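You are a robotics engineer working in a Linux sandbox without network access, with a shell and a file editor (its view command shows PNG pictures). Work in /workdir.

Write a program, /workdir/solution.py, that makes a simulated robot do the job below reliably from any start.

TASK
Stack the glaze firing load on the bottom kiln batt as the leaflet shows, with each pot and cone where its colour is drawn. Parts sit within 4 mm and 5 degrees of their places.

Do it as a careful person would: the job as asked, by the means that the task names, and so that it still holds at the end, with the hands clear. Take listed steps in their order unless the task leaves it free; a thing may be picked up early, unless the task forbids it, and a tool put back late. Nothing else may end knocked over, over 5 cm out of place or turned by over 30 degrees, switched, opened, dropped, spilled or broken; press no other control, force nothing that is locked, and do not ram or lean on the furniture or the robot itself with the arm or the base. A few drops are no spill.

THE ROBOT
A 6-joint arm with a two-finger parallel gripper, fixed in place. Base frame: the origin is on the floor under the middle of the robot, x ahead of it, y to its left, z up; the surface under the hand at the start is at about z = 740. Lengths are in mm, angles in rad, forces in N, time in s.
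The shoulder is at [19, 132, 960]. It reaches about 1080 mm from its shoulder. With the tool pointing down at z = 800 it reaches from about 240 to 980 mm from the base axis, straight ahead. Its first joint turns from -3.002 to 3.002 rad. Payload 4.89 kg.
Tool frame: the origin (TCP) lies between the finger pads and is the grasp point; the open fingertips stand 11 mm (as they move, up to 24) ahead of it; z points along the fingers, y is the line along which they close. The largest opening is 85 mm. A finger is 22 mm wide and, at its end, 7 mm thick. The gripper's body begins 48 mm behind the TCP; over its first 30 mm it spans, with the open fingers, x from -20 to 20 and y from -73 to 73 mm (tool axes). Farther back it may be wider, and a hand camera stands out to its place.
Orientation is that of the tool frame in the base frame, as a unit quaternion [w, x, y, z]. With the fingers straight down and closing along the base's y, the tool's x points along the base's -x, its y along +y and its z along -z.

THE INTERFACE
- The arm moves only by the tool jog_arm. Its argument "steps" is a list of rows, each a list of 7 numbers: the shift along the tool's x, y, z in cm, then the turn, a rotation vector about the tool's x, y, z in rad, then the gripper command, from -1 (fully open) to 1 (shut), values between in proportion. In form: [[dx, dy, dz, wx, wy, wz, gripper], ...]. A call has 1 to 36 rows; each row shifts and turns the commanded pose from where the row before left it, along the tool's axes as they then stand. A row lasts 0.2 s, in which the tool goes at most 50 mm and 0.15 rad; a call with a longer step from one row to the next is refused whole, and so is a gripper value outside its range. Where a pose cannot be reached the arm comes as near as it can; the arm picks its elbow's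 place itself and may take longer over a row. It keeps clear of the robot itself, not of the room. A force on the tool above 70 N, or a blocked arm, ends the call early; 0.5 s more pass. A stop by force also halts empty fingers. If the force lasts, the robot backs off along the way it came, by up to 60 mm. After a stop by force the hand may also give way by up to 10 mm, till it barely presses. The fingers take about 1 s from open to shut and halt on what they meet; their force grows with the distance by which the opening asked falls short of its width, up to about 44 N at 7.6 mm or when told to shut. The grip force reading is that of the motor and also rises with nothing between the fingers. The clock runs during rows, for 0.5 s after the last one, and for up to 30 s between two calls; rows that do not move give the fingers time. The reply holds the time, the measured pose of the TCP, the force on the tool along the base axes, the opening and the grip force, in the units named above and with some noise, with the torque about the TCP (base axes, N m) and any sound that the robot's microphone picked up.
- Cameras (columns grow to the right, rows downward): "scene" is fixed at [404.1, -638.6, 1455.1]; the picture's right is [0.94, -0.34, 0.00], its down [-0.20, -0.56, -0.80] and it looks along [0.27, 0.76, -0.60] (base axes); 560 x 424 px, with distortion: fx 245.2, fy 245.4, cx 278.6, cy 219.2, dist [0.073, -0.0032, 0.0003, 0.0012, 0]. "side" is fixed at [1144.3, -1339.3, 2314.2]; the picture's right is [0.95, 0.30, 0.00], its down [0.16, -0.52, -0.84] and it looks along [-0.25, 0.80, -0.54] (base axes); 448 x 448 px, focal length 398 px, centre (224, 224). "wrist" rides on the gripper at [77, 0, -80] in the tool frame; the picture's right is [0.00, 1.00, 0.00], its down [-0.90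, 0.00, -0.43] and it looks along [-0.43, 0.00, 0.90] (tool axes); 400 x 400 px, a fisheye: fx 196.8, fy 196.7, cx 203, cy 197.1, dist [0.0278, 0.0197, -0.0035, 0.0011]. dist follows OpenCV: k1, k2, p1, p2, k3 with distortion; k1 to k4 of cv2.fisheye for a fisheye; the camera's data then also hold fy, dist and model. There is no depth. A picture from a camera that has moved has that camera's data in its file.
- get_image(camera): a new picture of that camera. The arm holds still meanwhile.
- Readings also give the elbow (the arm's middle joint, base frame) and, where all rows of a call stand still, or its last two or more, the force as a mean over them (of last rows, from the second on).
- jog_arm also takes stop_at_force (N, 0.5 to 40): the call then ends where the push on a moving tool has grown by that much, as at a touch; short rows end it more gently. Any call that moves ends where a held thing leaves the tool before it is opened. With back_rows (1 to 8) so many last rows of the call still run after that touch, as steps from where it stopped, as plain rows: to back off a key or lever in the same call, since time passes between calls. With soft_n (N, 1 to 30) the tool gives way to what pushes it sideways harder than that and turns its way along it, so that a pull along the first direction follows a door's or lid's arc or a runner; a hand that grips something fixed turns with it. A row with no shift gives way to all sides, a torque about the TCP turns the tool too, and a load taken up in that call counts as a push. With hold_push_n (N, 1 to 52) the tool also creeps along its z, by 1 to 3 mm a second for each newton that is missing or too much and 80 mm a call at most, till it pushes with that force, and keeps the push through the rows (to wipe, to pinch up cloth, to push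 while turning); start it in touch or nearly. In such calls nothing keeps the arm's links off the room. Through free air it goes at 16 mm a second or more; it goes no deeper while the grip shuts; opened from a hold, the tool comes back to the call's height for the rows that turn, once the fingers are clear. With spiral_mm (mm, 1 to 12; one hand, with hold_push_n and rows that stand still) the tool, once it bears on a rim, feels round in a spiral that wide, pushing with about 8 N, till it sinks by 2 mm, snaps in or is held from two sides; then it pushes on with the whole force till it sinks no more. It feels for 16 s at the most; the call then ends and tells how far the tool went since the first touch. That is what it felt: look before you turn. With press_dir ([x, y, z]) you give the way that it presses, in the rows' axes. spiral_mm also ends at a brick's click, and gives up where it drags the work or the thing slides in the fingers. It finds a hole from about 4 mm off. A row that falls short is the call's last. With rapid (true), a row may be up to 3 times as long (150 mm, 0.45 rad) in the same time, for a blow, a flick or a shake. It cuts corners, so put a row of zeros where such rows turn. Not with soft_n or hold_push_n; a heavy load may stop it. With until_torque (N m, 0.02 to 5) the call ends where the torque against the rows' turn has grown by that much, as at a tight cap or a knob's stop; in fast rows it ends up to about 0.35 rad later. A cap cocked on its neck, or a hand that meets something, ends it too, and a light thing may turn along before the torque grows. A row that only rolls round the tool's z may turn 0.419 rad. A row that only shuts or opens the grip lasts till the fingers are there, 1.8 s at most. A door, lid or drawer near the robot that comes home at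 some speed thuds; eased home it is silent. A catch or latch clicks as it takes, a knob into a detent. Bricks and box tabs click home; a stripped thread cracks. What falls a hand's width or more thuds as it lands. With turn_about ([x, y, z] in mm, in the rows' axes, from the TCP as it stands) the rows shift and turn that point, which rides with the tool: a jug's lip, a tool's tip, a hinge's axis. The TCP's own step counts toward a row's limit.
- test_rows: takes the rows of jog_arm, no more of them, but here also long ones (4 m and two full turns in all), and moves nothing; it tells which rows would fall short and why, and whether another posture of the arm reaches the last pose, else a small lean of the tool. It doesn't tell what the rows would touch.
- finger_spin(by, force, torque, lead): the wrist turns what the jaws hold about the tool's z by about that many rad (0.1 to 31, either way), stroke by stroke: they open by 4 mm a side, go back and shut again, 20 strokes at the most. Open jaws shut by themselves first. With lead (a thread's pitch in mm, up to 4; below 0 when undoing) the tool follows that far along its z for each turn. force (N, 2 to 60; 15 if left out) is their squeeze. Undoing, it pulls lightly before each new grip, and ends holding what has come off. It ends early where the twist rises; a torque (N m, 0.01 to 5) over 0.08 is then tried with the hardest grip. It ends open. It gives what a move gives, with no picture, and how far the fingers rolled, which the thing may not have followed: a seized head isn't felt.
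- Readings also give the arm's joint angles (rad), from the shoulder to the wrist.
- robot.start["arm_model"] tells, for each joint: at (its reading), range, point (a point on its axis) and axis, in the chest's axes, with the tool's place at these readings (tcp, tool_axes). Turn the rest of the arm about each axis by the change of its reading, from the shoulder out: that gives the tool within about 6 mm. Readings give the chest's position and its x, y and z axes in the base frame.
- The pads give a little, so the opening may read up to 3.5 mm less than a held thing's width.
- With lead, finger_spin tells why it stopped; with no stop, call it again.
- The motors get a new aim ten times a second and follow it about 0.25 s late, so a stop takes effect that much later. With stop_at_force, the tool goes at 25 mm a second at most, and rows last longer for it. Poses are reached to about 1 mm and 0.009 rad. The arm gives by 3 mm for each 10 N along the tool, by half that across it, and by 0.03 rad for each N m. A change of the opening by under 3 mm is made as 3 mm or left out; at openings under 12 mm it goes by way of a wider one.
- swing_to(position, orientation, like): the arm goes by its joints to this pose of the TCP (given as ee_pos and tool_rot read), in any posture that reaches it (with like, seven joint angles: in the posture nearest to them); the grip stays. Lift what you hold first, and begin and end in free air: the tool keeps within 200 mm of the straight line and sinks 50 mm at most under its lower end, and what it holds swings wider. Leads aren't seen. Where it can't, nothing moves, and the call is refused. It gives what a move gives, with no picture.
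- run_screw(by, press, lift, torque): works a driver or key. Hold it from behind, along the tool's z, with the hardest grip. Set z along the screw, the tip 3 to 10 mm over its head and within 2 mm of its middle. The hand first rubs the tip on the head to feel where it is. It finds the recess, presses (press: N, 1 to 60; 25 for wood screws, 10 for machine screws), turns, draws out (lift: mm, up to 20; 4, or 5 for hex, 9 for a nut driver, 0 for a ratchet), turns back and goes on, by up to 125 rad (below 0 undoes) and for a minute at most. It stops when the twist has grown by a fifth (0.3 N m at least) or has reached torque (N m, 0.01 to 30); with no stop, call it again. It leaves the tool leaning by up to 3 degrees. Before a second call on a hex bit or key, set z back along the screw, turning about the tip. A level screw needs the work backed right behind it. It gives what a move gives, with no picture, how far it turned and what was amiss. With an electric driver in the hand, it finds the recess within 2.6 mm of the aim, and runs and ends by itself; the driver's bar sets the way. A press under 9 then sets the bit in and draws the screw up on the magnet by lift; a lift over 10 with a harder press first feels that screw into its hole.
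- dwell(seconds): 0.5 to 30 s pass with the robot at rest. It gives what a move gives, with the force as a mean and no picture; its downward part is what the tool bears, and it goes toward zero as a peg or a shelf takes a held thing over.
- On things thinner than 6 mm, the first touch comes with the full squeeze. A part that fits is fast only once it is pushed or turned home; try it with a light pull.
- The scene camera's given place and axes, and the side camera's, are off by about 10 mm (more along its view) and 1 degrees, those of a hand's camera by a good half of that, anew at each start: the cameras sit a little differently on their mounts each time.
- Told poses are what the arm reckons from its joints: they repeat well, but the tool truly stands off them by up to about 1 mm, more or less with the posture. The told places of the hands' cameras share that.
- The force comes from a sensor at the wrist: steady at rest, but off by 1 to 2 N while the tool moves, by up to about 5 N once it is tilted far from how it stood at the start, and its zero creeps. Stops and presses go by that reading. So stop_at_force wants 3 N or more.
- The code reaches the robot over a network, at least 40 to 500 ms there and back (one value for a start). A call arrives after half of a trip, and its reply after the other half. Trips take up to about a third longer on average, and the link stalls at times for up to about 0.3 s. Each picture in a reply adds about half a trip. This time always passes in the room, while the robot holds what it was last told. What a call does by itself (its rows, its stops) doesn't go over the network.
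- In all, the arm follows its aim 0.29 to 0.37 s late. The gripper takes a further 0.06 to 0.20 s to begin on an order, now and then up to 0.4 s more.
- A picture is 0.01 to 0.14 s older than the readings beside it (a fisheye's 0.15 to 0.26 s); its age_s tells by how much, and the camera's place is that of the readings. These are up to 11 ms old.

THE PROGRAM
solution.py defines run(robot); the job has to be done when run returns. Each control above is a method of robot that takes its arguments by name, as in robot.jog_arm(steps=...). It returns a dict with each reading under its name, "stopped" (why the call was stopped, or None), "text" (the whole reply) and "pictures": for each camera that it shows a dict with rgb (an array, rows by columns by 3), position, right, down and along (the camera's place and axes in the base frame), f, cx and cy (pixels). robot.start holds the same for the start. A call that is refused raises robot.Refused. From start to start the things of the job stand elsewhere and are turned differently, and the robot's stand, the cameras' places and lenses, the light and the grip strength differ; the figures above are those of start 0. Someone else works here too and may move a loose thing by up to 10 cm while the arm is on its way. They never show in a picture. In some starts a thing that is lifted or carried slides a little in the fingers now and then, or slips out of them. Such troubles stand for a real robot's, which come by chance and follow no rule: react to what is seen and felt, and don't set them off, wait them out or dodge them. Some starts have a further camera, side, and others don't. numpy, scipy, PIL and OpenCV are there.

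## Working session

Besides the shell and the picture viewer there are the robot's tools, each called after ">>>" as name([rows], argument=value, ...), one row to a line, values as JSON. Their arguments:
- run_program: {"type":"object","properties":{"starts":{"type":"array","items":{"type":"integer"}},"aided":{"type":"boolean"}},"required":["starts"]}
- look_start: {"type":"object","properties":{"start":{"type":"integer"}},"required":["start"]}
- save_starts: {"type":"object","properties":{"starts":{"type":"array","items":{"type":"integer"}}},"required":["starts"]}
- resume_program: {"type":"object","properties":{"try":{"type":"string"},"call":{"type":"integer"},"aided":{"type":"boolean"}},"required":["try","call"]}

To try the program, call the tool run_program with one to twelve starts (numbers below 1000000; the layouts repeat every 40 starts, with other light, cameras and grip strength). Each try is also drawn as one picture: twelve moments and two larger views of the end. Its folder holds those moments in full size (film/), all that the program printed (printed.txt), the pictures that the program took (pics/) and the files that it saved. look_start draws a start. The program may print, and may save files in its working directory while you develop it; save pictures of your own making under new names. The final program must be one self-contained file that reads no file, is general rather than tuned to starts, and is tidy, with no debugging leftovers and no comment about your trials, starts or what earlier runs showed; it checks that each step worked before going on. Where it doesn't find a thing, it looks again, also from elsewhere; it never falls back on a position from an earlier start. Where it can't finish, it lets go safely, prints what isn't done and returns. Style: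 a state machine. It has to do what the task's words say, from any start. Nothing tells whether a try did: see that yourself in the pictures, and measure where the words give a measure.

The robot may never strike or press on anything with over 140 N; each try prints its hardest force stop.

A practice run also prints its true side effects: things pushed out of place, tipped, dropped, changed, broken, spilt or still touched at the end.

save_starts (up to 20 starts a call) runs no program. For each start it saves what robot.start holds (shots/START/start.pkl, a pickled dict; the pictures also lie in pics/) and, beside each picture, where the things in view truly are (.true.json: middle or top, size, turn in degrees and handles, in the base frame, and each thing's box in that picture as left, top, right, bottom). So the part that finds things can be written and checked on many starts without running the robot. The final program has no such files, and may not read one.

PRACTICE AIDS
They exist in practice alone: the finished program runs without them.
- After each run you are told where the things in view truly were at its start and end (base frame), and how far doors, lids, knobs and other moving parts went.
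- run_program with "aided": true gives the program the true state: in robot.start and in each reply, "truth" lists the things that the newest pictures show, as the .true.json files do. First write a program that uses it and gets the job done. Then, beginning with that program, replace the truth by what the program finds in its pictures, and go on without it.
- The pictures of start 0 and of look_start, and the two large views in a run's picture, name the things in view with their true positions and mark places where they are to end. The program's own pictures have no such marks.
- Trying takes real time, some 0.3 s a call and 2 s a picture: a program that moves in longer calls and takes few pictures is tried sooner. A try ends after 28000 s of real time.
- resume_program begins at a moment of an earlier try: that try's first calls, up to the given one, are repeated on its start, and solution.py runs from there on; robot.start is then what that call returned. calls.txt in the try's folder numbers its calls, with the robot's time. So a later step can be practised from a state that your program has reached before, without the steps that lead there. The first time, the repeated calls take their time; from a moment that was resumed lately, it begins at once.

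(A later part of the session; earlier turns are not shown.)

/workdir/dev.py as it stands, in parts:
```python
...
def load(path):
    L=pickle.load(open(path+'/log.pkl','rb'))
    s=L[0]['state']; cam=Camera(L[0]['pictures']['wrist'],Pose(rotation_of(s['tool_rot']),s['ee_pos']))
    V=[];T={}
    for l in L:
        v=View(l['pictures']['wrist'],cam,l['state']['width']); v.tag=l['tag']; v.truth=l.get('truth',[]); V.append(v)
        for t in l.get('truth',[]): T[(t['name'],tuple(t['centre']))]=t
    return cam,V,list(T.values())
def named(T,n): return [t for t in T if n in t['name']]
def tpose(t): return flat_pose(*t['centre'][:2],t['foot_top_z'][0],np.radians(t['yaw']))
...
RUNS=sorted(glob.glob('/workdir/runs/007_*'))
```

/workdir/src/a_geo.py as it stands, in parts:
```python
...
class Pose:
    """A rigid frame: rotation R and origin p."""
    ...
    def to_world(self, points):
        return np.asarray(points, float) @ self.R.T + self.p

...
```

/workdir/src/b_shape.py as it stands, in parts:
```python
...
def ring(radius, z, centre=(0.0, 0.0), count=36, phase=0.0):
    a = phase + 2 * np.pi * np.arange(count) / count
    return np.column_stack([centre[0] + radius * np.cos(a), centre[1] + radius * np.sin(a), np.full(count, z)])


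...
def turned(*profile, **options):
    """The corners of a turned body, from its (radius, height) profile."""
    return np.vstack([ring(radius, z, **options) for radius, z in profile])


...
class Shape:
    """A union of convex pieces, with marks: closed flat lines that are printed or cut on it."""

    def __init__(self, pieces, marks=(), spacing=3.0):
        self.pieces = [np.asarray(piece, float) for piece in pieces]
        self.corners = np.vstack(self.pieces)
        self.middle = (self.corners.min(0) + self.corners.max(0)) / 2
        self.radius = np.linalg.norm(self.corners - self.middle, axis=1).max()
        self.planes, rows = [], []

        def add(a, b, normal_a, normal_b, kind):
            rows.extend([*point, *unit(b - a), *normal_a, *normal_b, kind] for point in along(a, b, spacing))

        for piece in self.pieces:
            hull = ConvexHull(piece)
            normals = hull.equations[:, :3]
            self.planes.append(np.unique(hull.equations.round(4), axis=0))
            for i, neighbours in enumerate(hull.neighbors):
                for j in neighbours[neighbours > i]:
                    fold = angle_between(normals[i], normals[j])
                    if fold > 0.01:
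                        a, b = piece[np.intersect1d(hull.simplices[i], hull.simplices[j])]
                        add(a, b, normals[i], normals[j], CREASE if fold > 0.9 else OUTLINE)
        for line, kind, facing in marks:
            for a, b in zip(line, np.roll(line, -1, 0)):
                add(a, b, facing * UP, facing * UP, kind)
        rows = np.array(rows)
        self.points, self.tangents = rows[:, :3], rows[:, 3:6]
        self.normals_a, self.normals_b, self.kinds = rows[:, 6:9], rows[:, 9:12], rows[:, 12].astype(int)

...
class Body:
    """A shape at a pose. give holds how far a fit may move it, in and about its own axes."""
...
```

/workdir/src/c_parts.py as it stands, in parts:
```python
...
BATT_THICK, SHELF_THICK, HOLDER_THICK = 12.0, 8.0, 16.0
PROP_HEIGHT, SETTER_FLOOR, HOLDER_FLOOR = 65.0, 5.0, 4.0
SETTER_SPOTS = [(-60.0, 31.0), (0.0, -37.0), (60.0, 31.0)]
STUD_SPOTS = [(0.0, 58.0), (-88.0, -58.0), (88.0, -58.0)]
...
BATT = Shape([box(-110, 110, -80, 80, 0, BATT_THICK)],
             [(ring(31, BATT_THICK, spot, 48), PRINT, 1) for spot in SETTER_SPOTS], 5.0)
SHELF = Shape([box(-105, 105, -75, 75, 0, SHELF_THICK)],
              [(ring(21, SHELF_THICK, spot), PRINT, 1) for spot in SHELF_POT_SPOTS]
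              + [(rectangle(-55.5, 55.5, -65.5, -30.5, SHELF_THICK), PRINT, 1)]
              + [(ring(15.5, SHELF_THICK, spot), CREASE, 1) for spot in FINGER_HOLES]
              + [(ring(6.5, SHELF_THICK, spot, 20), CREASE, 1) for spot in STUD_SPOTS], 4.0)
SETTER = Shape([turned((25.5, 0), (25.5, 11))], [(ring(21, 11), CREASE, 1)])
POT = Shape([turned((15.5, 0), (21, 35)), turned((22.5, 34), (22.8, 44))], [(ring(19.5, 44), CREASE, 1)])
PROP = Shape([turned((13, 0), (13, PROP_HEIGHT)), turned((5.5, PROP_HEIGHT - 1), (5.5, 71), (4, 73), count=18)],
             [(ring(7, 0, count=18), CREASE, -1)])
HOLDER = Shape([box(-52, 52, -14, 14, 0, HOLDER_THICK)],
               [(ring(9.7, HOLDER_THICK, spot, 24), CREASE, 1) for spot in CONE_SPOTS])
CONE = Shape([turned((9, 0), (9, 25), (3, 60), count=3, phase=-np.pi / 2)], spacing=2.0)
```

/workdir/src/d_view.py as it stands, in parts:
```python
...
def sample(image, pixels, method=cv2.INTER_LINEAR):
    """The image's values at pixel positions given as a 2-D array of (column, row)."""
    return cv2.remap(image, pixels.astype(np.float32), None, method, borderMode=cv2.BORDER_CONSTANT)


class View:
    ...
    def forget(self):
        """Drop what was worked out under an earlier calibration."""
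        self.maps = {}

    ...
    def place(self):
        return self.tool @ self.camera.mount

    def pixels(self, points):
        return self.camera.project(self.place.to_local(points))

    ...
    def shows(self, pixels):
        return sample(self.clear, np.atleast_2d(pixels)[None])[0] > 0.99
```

View /workdir/v/a.png

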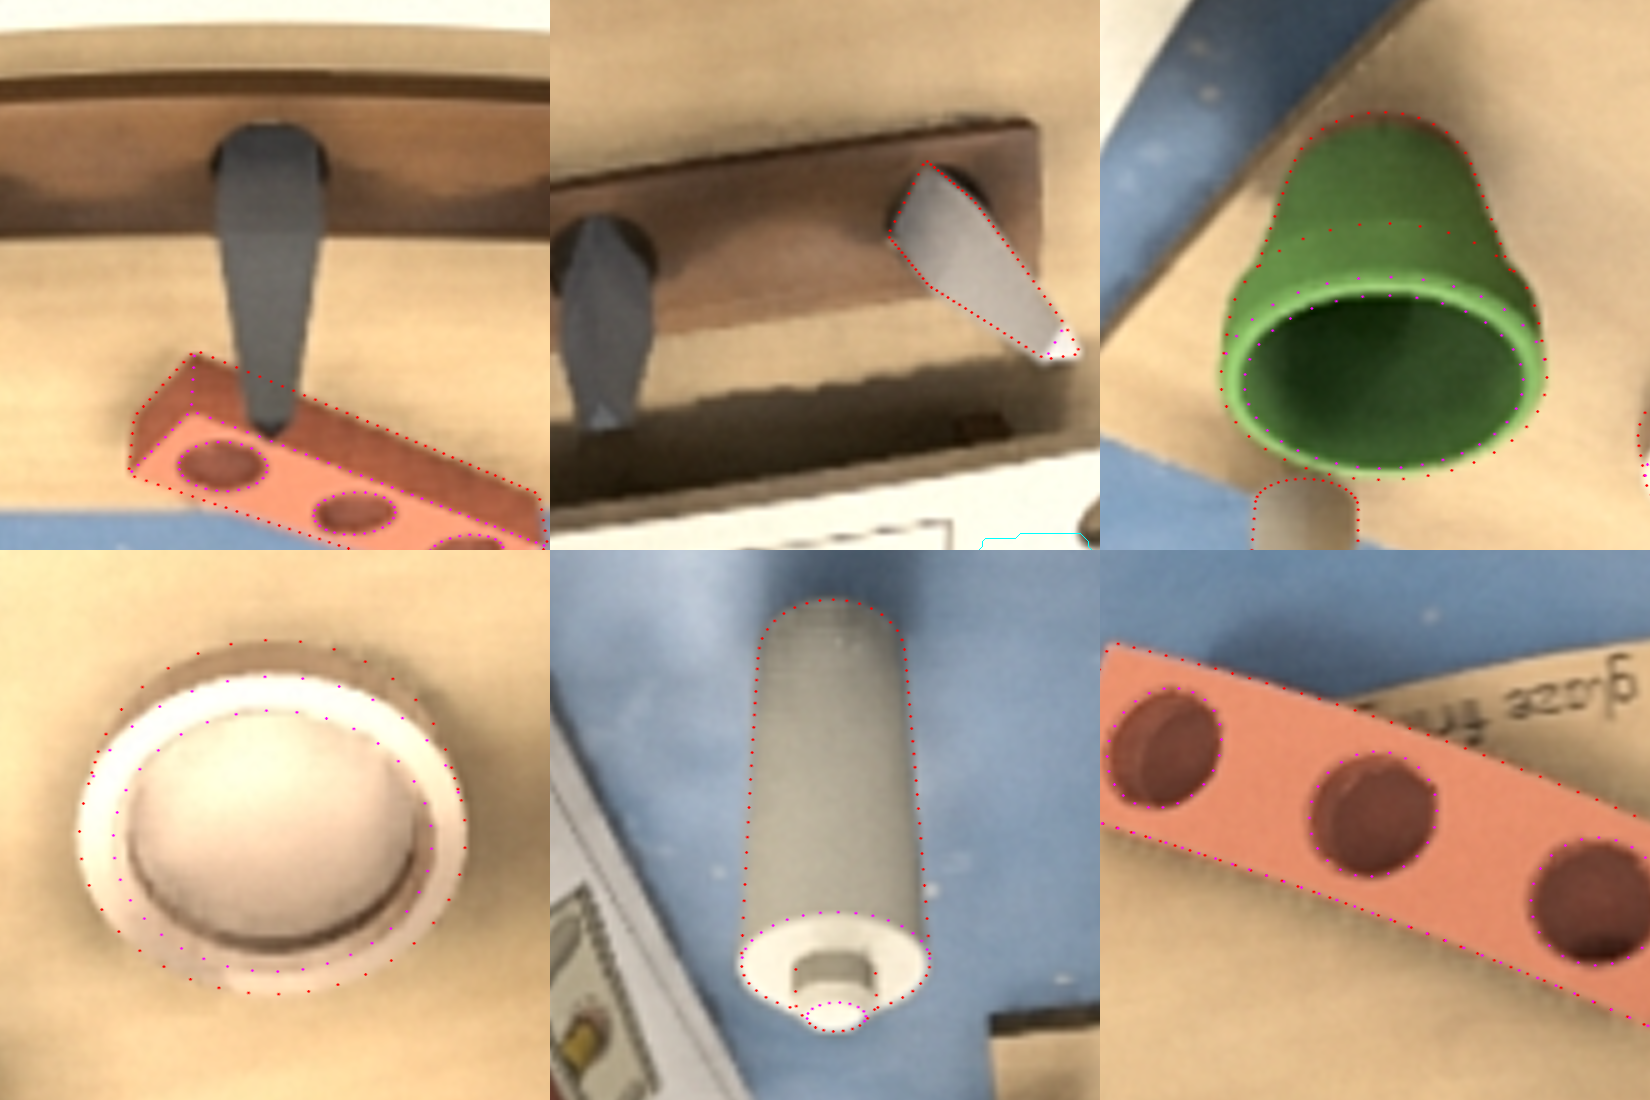

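```bash
cd /workdir; python3 - <<'E'
s=open('src/c_parts.py').read()
s=s.replace("[(-60.0, 31.0), (0.0, -37.0), (60.0, 31.0)]","[(-60.0, 32.0), (0.0, -36.0), (60.0, 32.0)]").replace("ring(31, B","ring(30.75, B").replace("ring(21, SH","ring(20.75, SH")
s=s.replace("-55.5, 55.5, -65.5, -30.5","-55.7, 55.7, -65.7, -30.3").replace("65.0, 5.0, 4.0","65.5, 5.0, 4.0")
s=s.replace("turned((15.5, 0), (21, 35)), turned((22.5, 34), (22.8, 44))], [(ring(19.5, 44)","turned((15.6, 0), (21.3, 35)), turned((22.8, 33.5), (23, 43.3))], [(ring(19.8, 44)")
s=s.replace("(5.5, 71), (4, 73)","(5.4, 70.5), (3.8, 73)").replace("ring(21, 11)","ring(21, 10.6)")
s=s.replace("turned((9, 0), (9, 25), (3, 60), count=3, phase=-np.pi / 2)], spacing=2.0)","turned((9, 0), (9, 26), (3.8, 60), count=3, phase=-np.pi / 2)], spacing=2.0, sunk=13.0)")
open('src/c_parts.py','w').write(s)
s=open('src/b_shape.py').read()
s=s.replace("spacing=3.0):","spacing=3.0, sunk=-1.0):").replace("        rows = np.array(rows)\n","        rows = np.array([row for row in rows if row[2] > sunk])\n")
s=s.replace('''"""A union of convex pieces, with marks: closed flat lines that are printed or cut on it."""''','''"""A union of convex pieces, with marks: closed flat lines that are printed or cut on it.

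    Edges below the height sunk are not looked for, since that end stands in a hole.
    """''')
open('src/b_shape.py','w').write(s)
E
cat >> dev.py <<'E'
def calibrated(r):
    cam,V,T=load(r)
    b=Body(BATT,tpose(named(T,'batt')[0]),LEVEL); s=Body(SHELF,tpose(named(T,'shelf')[0]),LEVEL*[1,1,100,1,1,1])
    fit([b,s],V,(10,8,6,4,3,2,1.5,1.5),camera=cam); cam.calibrated=True
    for v in V: v.forget()
    return cam,V,T,b,s
E
cat > t.py <<'E'
from dev import *
import collections, matplotlib
E
cat > t.py <<'E'
from dev import *
import collections
S=collections.defaultdict(list)
def inside(b,v,others,erode=3):
    m=np.zeros((400,400),np.uint8)
    for p in b.shape.pieces: cv2.fillConvexPoly(m,cv2.convexHull(v.pixels(b.pose.to_world(p)).round().astype(np.int32)),1)
    m=cv2.erode(m,np.ones((erode,erode),np.uint8))*(v.clear>0)
    return m>0
for r in RUNS+sorted(glob.glob('runs/006*')):
    cam,V,T,b,s=calibrated(r)
    bs=[]
    for t in T:
        n=t['name']
        if t['tilt']>0 or 'batt' in n or 'shelf' in n: continue
        sh={'setter':SETTER,'pot':POT,'prop':PROP,'holder':HOLDER,'cone':CONE}[n.split()[-1]]
        if sh is CONE: sh=Shape([turned((9, 12), (9, 26), (3.8, 60), count=3, phase=-np.pi / 2)])
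        o=Body(sh,tpose(t),LEVEL); o.n=n; bs.append(o)
    c=[o for o in bs if 'firing' in o.n]; g=Body(c[0].shape,Pose(c[0].pose.R,(c[0].pose.p+c[1].pose.p)/2)); g.n='grey cone'; bs.append(g)
    D=collections.defaultdict(list); lv=[]
    for v in V:
        if v.tag not in('survey','calib'): continue
        I=v.smooth+2; blue=(I[...,2]>1.3*I[...,0])&(I[...,1]>1.1*I[...,0])&(v.clear>0)&(I[...,2]>I[...,1]*1.1)
        tab=np.median(I[blue],0); lv.append(tab)
        for o in bs:
            if np.linalg.norm(v.place.p-o.centre)<330: D[o.n].append(I[inside(o,v,[])]/tab[1])
        for n,bd,pts in (('batt',b,np.mgrid[-100:100:7,-70:70:7,12:13].reshape(3,-1).T),('board',s,np.mgrid[-90:-60:3,-190:-150:3,-20:-19].reshape(3,-1).T),('rack',s,np.r_[np.mgrid[20:40:3,-122:-110:3,-10:-9].reshape(3,-1).T])):
            px=v.pixels(bd.pose.to_world(pts)); px=px[v.shows(px)]
            if len(px): D[n].append(sample(I,px[None])[0]/tab[1])
        D['table'].append(I[blue][::20]/tab[1])
    tab=np.median(D['table'][0],0); bt=np.median(np.vstack(D['batt']),0); tb=np.median(np.vstack(D['table']),0)
    print(r[-8:],'table G',np.array(lv)[:,1].min().round(),np.array(lv)[:,1].max().round(),'table',np.log(tb/tb[1]).round(2),'batt',np.log(bt/bt[1]).round(2),bt[1].round(2))
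    gain=np.array([.76,1,1.27])/tb*tb[1]
    for n in D: S[n].append(np.vstack(D[n])*gain)
pickle.dump(dict(S),open('colours.pkl','wb'))
for n in S:
    A=np.vstack(S[n]); f=np.column_stack([np.log(A[:,0]/A[:,1]),np.log(A[:,2]/A[:,1]),A.max(1)])
    med=np.array([np.median(np.column_stack([np.log(a[:,0]/a[:,1]),np.log(a[:,2]/a[:,1]),a.max(1)]),0) for a in S[n] if len(a)])
    print(f'{n:18s}',*[np.percentile(f[:,k],[10,50,90]).round(2) for k in range(3)],'|',med.min(0).round(2),med.max(0).round(2))
E
python3 t.py
```

```text
7_start0 table G 135.0 189.0 table [-0.18  0.    0.15] batt [ 0.01  0.   -0.07] 1.56Traceback (most recent call last):
  File "/workdir/t.py", line 15, in <module>
    sh={'setter':SETTER,'pot':POT,'prop':PROP,'holder':HOLDER,'cone':CONE}[n.split()[-1]]
       ~~~~~~~~~~~~~~~~~~~~~~~~~~~~~~~~~~~~~~~~~~~~~~~~~~~~~~~~~~~~~~~~~~~^^^^^^^^^^^^^^^
KeyError: 'board'
```

```bash
cd /workdir; sed -i "s/or 'shelf' in n: continue/or 'shelf' in n or n.split()[-1] not in ('setter','pot','prop','holder','cone'): continue/; s/I\[...,2\]>1.3\*I/I[...,2]>1.15*I/; s/I\[...,1\]>1.1\*I/I[...,1]>1.05*I/; s/I\[...,1\]\*1.1)/I[...,1]*1.03)/" t.py; python3 t.py; python3 - <<'E'
from dev import *
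seen={}
for r in RUNS:
    for t in load(r)[2]:
        if t['name'].split()[-1] not in ('setter','pot','prop','holder','batt','shelf') and t['name'] not in ('red firing cone','white firing cone'): print(r[-8:],t)
E
```

```text
7_start0 table G 136.0 199.0 table [-0.17  0.    0.15] batt [ 0.    0.   -0.09] 1.55
start112 table G 126.0 157.0 table [-0.21  0.    0.19] batt [ 0.01  0.   -0.07] 1.61
_start82 table G 107.0 144.0 table [-0.23  0.    0.19] batt [ 0.02  0.   -0.1 ] 1.66
_start84 table G 109.0 146.0 table [-0.21  0.    0.18] batt [ 0.03  0.   -0.11] 1.68
_start85 table G 128.0 159.0 table [-0.24  0.    0.21] batt [-0.01  0.   -0.06] 1.59
_start89 table G 170.0 197.0 table [-0.18  0.    0.13] batt [ 0.    0.   -0.05] 1.45
_start95 table G 132.0 173.0 table [-0.23  0.    0.17] batt [-0.   0.  -0.1] 1.58
_start98 table G 150.0 188.0 table [-0.15  0.    0.12] batt [ 0.01  0.   -0.07] 1.52
_start44 table G 129.0 171.0 table [-0.23  0.    0.23] batt [ 0.01  0.   -0.04] 1.59
_start45 table G 118.0 162.0 table [-0.23  0.    0.19] batt [ 0.01  0.   -0.09] 1.57
_start53 table G 119.0 157.0 table [-0.24  0.    0.18] batt [-0.01  0.   -0.07] 1.67
_start58 table G 141.0 182.0 table [-0.2   0.    0.16] batt [-0.    0.   -0.06] 1.53
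kiln prop          [-0.1  -0.05  0.  ] [-0.11 -0.03  0.04] [0.83 1.16 1.57] | [-0.09 -0.07  1.06] [-0.02 -0.    1.24]
round setter       [-0.01  0.06  0.08] [-0.12 -0.08 -0.06] [1.01 1.36 1.61] | [-0.03 -0.1   1.23] [ 0.08 -0.07  1.47]
blue thumb pot     [-0.49 -0.37 -0.24] [0.34 0.5  0.68] [0.38 0.66 1.14] | [-0.38  0.48  0.61] [-0.35  0.52  0.75]
yellow thumb pot   [0.05 0.12 0.21] [-1.33 -0.88 -0.62] [0.47 0.79 1.26] | [ 0.1  -0.94  0.71] [ 0.14 -0.84  0.88]
teal thumb pot     [-1.12 -0.8  -0.61] [-0.04  0.03  0.06] [0.29 0.55 1.  ] | [-0.85  0.02  0.51] [-0.77  0.05  0.63]
pink thumb pot     [0.28 0.42 0.57] [0.09 0.21 0.27] [0.45 0.78 1.23] | [0.4  0.2  0.73] [0.47 0.22 0.85]
green thumb pot    [-0.55 -0.44 -0.31] [-0.76 -0.56 -0.45] [0.31 0.59 1.02] | [-0.45 -0.6   0.56] [-0.42 -0.54  0.61]
batt               [-0.1  -0.05 -0.03] [-0.05 -0.03  0.06] [1.39 1.6  1.76] | [-0.12 -0.05  1.53] [-0.03  0.07  1.68]
table              [-0.31 -0.27 -0.2 ] [0.19 0.23 0.27] [0.99 1.27 1.45] | [-0.27  0.23  1.27] [-0.26  0.24  1.27]
board              [0.03 0.08 0.1 ] [-0.24 -0.21 -0.19] [1.1  1.28 1.5 ] | [ 0.04 -0.25  1.17] [ 0.11 -0.19  1.41]
rack               [-0.04  0.17  0.22] [-0.27 -0.17  0.03] [0.49 0.68 0.88] | [ 0.16 -0.19  0.66] [ 0.19 -0.14  0.72]
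red firing cone    [0.37 0.63 0.7 ] [-0.17 -0.08 -0.05] [0.74 0.95 1.2 ] | [ 0.61 -0.1   0.87] [ 0.67 -0.06  1.03]
white firing cone  [-0.06 -0.03  0.02] [-0.08 -0.02  0.01] [0.79 1.04 1.38] | [-0.06 -0.05  0.94] [-0.   0.   1.3]
grey cone          [-0.08 -0.06  0.04] [-0.08  0.04  0.07] [0.44 0.62 0.86] | [-0.07  0.01  0.53] [-0.04  0.05  0.7 ]
cone holder        [0.33 0.4  0.5 ] [-0.28 -0.19 -0.15] [0.61 1.13 1.45] | [ 0.36 -0.2   1.07] [ 0.43 -0.18  1.24]
grey firing cone   [-0.08 -0.06  0.03] [-0.08  0.05  0.07] [0.49 0.7  0.95] | [-0.06  0.05  0.7 ] [-0.06  0.05  0.7 ]
start112 {'name': 'ware board', 'centre': [790.0, -130.0, 744.0], 'size': [250.0, 320.0, 9.0], 'yaw': 90.0, 'tilt': 0, 'foot_top_z': [740.0, 749.0]}
start112 {'name': 'grey firing cone', 'centre': [832.0, 434.0, 779.0], 'size': [16.0, 13.0, 60.0], 'yaw': 90.0, 'tilt': 0, 'foot_top_z': [749.0, 809.0]}
```

```bash
cd /workdir; ls; ls src runs; wc -l src/*.py *.py
```

```text
ba0.py
base.py
cal0.npy
cam.py
collect_run.py
collect_tail.py
colours.pkl
dev.py
lay.py
pics
runs
shots
solution.py
src
start0
t.py
v
runs:
002_start1
004_start0
005_start0
006_start44
006_start45
006_start53
006_start58
007_start0
007_start112
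007_start82
007_start84
007_start85
007_start89
007_start95
007_start98

src:
a_geo.py
b_shape.py
c_parts.py
d_view.py
f_fit.py
  133 src/a_geo.py
  105 src/b_shape.py
   28 src/c_parts.py
  100 src/d_view.py
  122 src/f_fit.py
   48 ba0.py
   55 base.py
   30 cam.py
   50 collect_run.py
   36 collect_tail.py
   36 dev.py
   14 lay.py
  218 solution.py
   38 t.py
 1013 total
```

```bash
cd /workdir; cat src/a_geo.py src/b_shape.py src/c_parts.py
```

```text
import cv2
import numpy as np
from scipy import ndimage
from scipy.spatial import ConvexHull
from scipy.spatial.transform import Rotation

# ---------------------------------------------------------------- geometry

UP = np.array([0.0, 0.0, 1.0])
TABLE_Z = 740.0


def unit(v):
    v = np.asarray(v, float)
    return v / (np.linalg.norm(v, axis=-1, keepdims=True) + 1e-12)


def rot(vector):
    return Rotation.from_rotvec(np.asarray(vector, float)).as_matrix()


def rotvec(R):
    return Rotation.from_matrix(R).as_rotvec()


def rot_z(angle):
    c, s = np.cos(angle), np.sin(angle)
    return np.array([[c, -s, 0.0], [s, c, 0.0], [0.0, 0.0, 1.0]])


def heading(angle):
    return np.array([np.cos(angle), np.sin(angle), 0.0])


def angle_between(a, b):
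    return float(np.arccos(np.clip(unit(a) @ unit(b), -1, 1)))


def wrap(angle, period=2 * np.pi):
    return (angle + period / 2) % period - period / 2


class Pose:
    """A rigid frame: rotation R and origin p."""

    def __init__(self, R=None, p=(0, 0, 0)):
        self.R = np.eye(3) if R is None else np.asarray(R, float)
        self.p = np.asarray(p, float)

    def __matmul__(self, other):
        return Pose(self.R @ other.R, self.R @ other.p + self.p)

    def inv(self):
        return Pose(self.R.T, -self.R.T @ self.p)

    def to_world(self, points):
        return np.asarray(points, float) @ self.R.T + self.p

    def to_local(self, points):
        return (np.asarray(points, float) - self.p) @ self.R

    def shifted(self, shift):
        return Pose(self.R, self.p + shift)

    def nudged(self, twist):
        """Shifted by twist[:3] and turned by twist[3:], both in its own axes."""
        return Pose(self.R @ rot(twist[3:]), self.p + self.R @ twist[:3])

    @property
    def yaw(self):
        return float(np.arctan2(self.R[1, 0], self.R[0, 0]))

    @property
    def tilt(self):
        return angle_between(self.R[:, 2], UP)


def flat_pose(x, y, z, yaw=0.0):
    return Pose(rot_z(yaw), (x, y, z))


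def tool_rotation(yaw, lean=0.0, lean_yaw=None):
    """Fingers down with the camera looking towards yaw; they lean towards lean_yaw."""
    towards = heading(yaw if lean_yaw is None else lean_yaw)
    return rot(np.cross(towards, UP) * lean) @ rot_z(yaw) @ np.diag([-1.0, 1.0, -1.0])


# ---------------------------------------------------------------- the arm

ARM_FOOT = np.array([60.0, 0.0, 960.0])
UPPER_ARM, FOREARM, WRIST_LINK, WRIST_TO_TCP = 425.0, 392.0, 100.0, 242.1
UPPER_ARM_SIDE, FOREARM_SIDE, WRIST_SIDE = 138.0, 7.0, 134.0
JOINT_LOW = np.array([-2.9, -1.6, 0.22, -1.1, 0.3, -2.98])
JOINT_HIGH = np.array([2.9, 1.9, 2.7, 4.7, 2.84, 2.98])


def joints_for(tool):
    """The six joint angles for a tool pose (elbow up), or None if out of reach."""
    z = tool.R[:, 2]
    wrist = tool.p - WRIST_TO_TCP * z - ARM_FOOT
    span = np.hypot(wrist[0], wrist[1])
    if span < WRIST_SIDE + 60:
        return None
    base = np.arctan2(wrist[1], wrist[0]) - np.arcsin(WRIST_SIDE / span)
    out, side = heading(base), heading(base + np.pi / 2)
    link = unit(np.cross(z, side))
    end = wrist - WRIST_LINK * link
    r, h = end @ out, end[2]
    cos_bend = (r * r + h * h - UPPER_ARM ** 2 - FOREARM ** 2) / (2 * UPPER_ARM * FOREARM)
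    if abs(cos_bend) > 1:
        return None
    bend = np.arccos(cos_bend)
    lift = np.arctan2(r, h) - np.arctan2(FOREARM * np.sin(bend), UPPER_ARM + FOREARM * cos_bend)
    pitch = lift + bend + np.arctan2(link[2], link @ out)
    across = np.cross(link, z)
    roll = np.arctan2(np.cross(across, tool.R[:, 1]) @ z, across @ tool.R[:, 1])
    q = np.array([base, lift, bend, wrap(pitch - 1.8) + 1.8, angle_between(side, z), roll])
    return q if np.all(q > JOINT_LOW) and np.all(q < JOINT_HIGH) else None


def arm_points(q):
    """Elbow and forearm's end in the arm's plane, its normal, the wrist's centre and the tool."""
    out, side = heading(q[0]), heading(q[0] + np.pi / 2)
    elbow = ARM_FOOT + UPPER_ARM * (np.sin(q[1]) * out + np.cos(q[1]) * UP)
    end = elbow + FOREARM * (np.sin(q[1] + q[2]) * out + np.cos(q[1] + q[2]) * UP)
    rise = q[3] - q[1] - q[2]
    link = np.cos(rise) * out + np.sin(rise) * UP
    wrist = end + WRIST_SIDE * side + WRIST_LINK * link
    z = np.cos(q[4]) * side + np.sin(q[4]) * np.cross(side, link)
    across = np.cross(link, z)
    y = np.cos(q[5]) * across + np.sin(q[5]) * np.cross(z, across)
    tool = Pose(np.column_stack([np.cross(y, z), y, z]), wrist + WRIST_TO_TCP * z)
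    return elbow, end, side, wrist, tool
from a_geo import *
# ---------------------------------------------------------------- shapes

OUTLINE, CREASE, PRINT = 0, 1, 2


def ring(radius, z, centre=(0.0, 0.0), count=36, phase=0.0):
    a = phase + 2 * np.pi * np.arange(count) / count
    return np.column_stack([centre[0] + radius * np.cos(a), centre[1] + radius * np.sin(a), np.full(count, z)])


def rectangle(x0, x1, y0, y1, z):
    return np.array([[x0, y0, z], [x1, y0, z], [x1, y1, z], [x0, y1, z]], float)


def box(x0, x1, y0, y1, z0, z1):
    return np.vstack([rectangle(x0, x1, y0, y1, z0), rectangle(x0, x1, y0, y1, z1)])


def turned(*profile, **options):
    """The corners of a turned body, from its (radius, height) profile."""
    return np.vstack([ring(radius, z, **options) for radius, z in profile])


def along(a, b, spacing):
    count = max(1, int(round(np.linalg.norm(b - a) / spacing)))
    return a + (b - a) * ((np.arange(count) + 0.5) / count)[:, None]


class Shape:
    """A union of convex pieces, with marks: closed flat lines that are printed or cut on it.

    Edges below the height sunk are not looked for, since that end stands in a hole.
    """

    def __init__(self, pieces, marks=(), spacing=3.0, sunk=-1.0):
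        self.pieces = [np.asarray(piece, float) for piece in pieces]
        self.corners = np.vstack(self.pieces)
        self.middle = (self.corners.min(0) + self.corners.max(0)) / 2
        self.radius = np.linalg.norm(self.corners - self.middle, axis=1).max()
        self.planes, rows = [], []

        def add(a, b, normal_a, normal_b, kind):
            rows.extend([*point, *unit(b - a), *normal_a, *normal_b, kind] for point in along(a, b, spacing))

        for piece in self.pieces:
            hull = ConvexHull(piece)
            normals = hull.equations[:, :3]
            self.planes.append(np.unique(hull.equations.round(4), axis=0))
            for i, neighbours in enumerate(hull.neighbors):
                for j in neighbours[neighbours > i]:
                    fold = angle_between(normals[i], normals[j])
                    if fold > 0.01:
                        a, b = piece[np.intersect1d(hull.simplices[i], hull.simplices[j])]
                        add(a, b, normals[i], normals[j], CREASE if fold > 0.9 else OUTLINE)
        for line, kind, facing in marks:
            for a, b in zip(line, np.roll(line, -1, 0)):
                add(a, b, facing * UP, facing * UP, kind)
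        rows = np.array([row for row in rows if row[2] > sunk])
        self.points, self.tangents = rows[:, :3], rows[:, 3:6]
        self.normals_a, self.normals_b, self.kinds = rows[:, 6:9], rows[:, 9:12], rows[:, 12].astype(int)

    def gap(self, points):
        """About how far points lie outside the shape (negative inside)."""
        return np.min([(points @ planes[:, :3].T + planes[:, 3]).max(-1) for planes in self.planes], axis=0)

    def hides(self, points, eye, swell=-0.3):
        """Whether the shape stands between the points and the eye."""
        hidden = np.zeros(len(points), bool)
        for planes in self.planes:
            start = points @ planes[:, :3].T + planes[:, 3] - swell
            slope = (eye - points) @ planes[:, :3].T + 1e-9
            t = -start / slope
            hidden |= np.where(slope < 0, t, 0).max(1, initial=0) < np.where(slope > 0, t, 1).min(1, initial=1)
        return hidden

    def contour(self, eye):
        """The edge points seen from the eye, their tangents, outward directions and kinds."""
        sight = eye - self.points
        front_a, front_b = (self.normals_a * sight).sum(1) > 0, (self.normals_b * sight).sum(1) > 0
        outline = front_a != front_b
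        keep = np.nonzero(outline | (front_a & front_b & (self.kinds != OUTLINE)))[0]
        if len(self.planes) > 1:
            keep = keep[~self.hides(self.points[keep], eye)]
        return (self.points[keep], self.tangents[keep], (self.normals_a + self.normals_b)[keep],
                np.where(outline[keep], OUTLINE, self.kinds[keep]))


class Body:
    """A shape at a pose. give holds how far a fit may move it, in and about its own axes."""

    def __init__(self, shape, pose, give=None, colour=None):
        self.shape, self.pose, self.give, self.colour = shape, pose, give, colour
        self.support = self.match = 0.0
        self.seen = 0

    @property
    def centre(self):
        return self.pose.to_world(self.shape.middle)

    def gap(self, points):
        return self.shape.gap(self.pose.to_local(points))

    def hides(self, points, eye, swell=-0.3):
        return self.shape.hides(self.pose.to_local(points), self.pose.to_local(eye), swell)
from b_shape import *
# ---------------------------------------------------------------- the parts
# Each part's frame lies in the middle of its underside; y points to the back of the drawings.

BOARD_Z = TABLE_Z + 9.0
BATT_THICK, SHELF_THICK, HOLDER_THICK = 12.0, 8.0, 16.0
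PROP_HEIGHT, SETTER_FLOOR, HOLDER_FLOOR = 65.5, 5.0, 4.0
SETTER_SPOTS = [(-60.0, 32.0), (0.0, -36.0), (60.0, 32.0)]
STUD_SPOTS = [(0.0, 58.0), (-88.0, -58.0), (88.0, -58.0)]
SHELF_POT_SPOTS = [(-66.0, 36.0), (66.0, 36.0)]
FINGER_HOLES = [(-27.0, 0.0), (27.0, 0.0)]
HOLDER_SPOT = (0.0, -48.0)
CONE_SPOTS = [(-36.0, 0.0), (0.0, 0.0), (36.0, 0.0)]

BATT = Shape([box(-110, 110, -80, 80, 0, BATT_THICK)],
             [(ring(30.75, BATT_THICK, spot, 48), PRINT, 1) for spot in SETTER_SPOTS], 5.0)
SHELF = Shape([box(-105, 105, -75, 75, 0, SHELF_THICK)],
              [(ring(20.75, SHELF_THICK, spot), PRINT, 1) for spot in SHELF_POT_SPOTS]
              + [(rectangle(-55.7, 55.7, -65.7, -30.3, SHELF_THICK), PRINT, 1)]
              + [(ring(15.5, SHELF_THICK, spot), CREASE, 1) for spot in FINGER_HOLES]
              + [(ring(6.5, SHELF_THICK, spot, 20), CREASE, 1) for spot in STUD_SPOTS], 4.0)
SETTER = Shape([turned((25.5, 0), (25.5, 11))], [(ring(21, 10.6), CREASE, 1)])
POT = Shape([turned((15.6, 0), (21.3, 35)), turned((22.8, 33.5), (23, 43.3))], [(ring(19.8, 44), CREASE, 1)])
PROP = Shape([turned((13, 0), (13, PROP_HEIGHT)), turned((5.5, PROP_HEIGHT - 1), (5.4, 70.5), (3.8, 73), count=18)],
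             [(ring(7, 0, count=18), CREASE, -1)])
HOLDER = Shape([box(-52, 52, -14, 14, 0, HOLDER_THICK)],
               [(ring(9.7, HOLDER_THICK, spot, 24), CREASE, 1) for spot in CONE_SPOTS])
CONE = Shape([turned((9, 0), (9, 26), (3.8, 60), count=3, phase=-np.pi / 2)], spacing=2.0, sunk=13.0)
```

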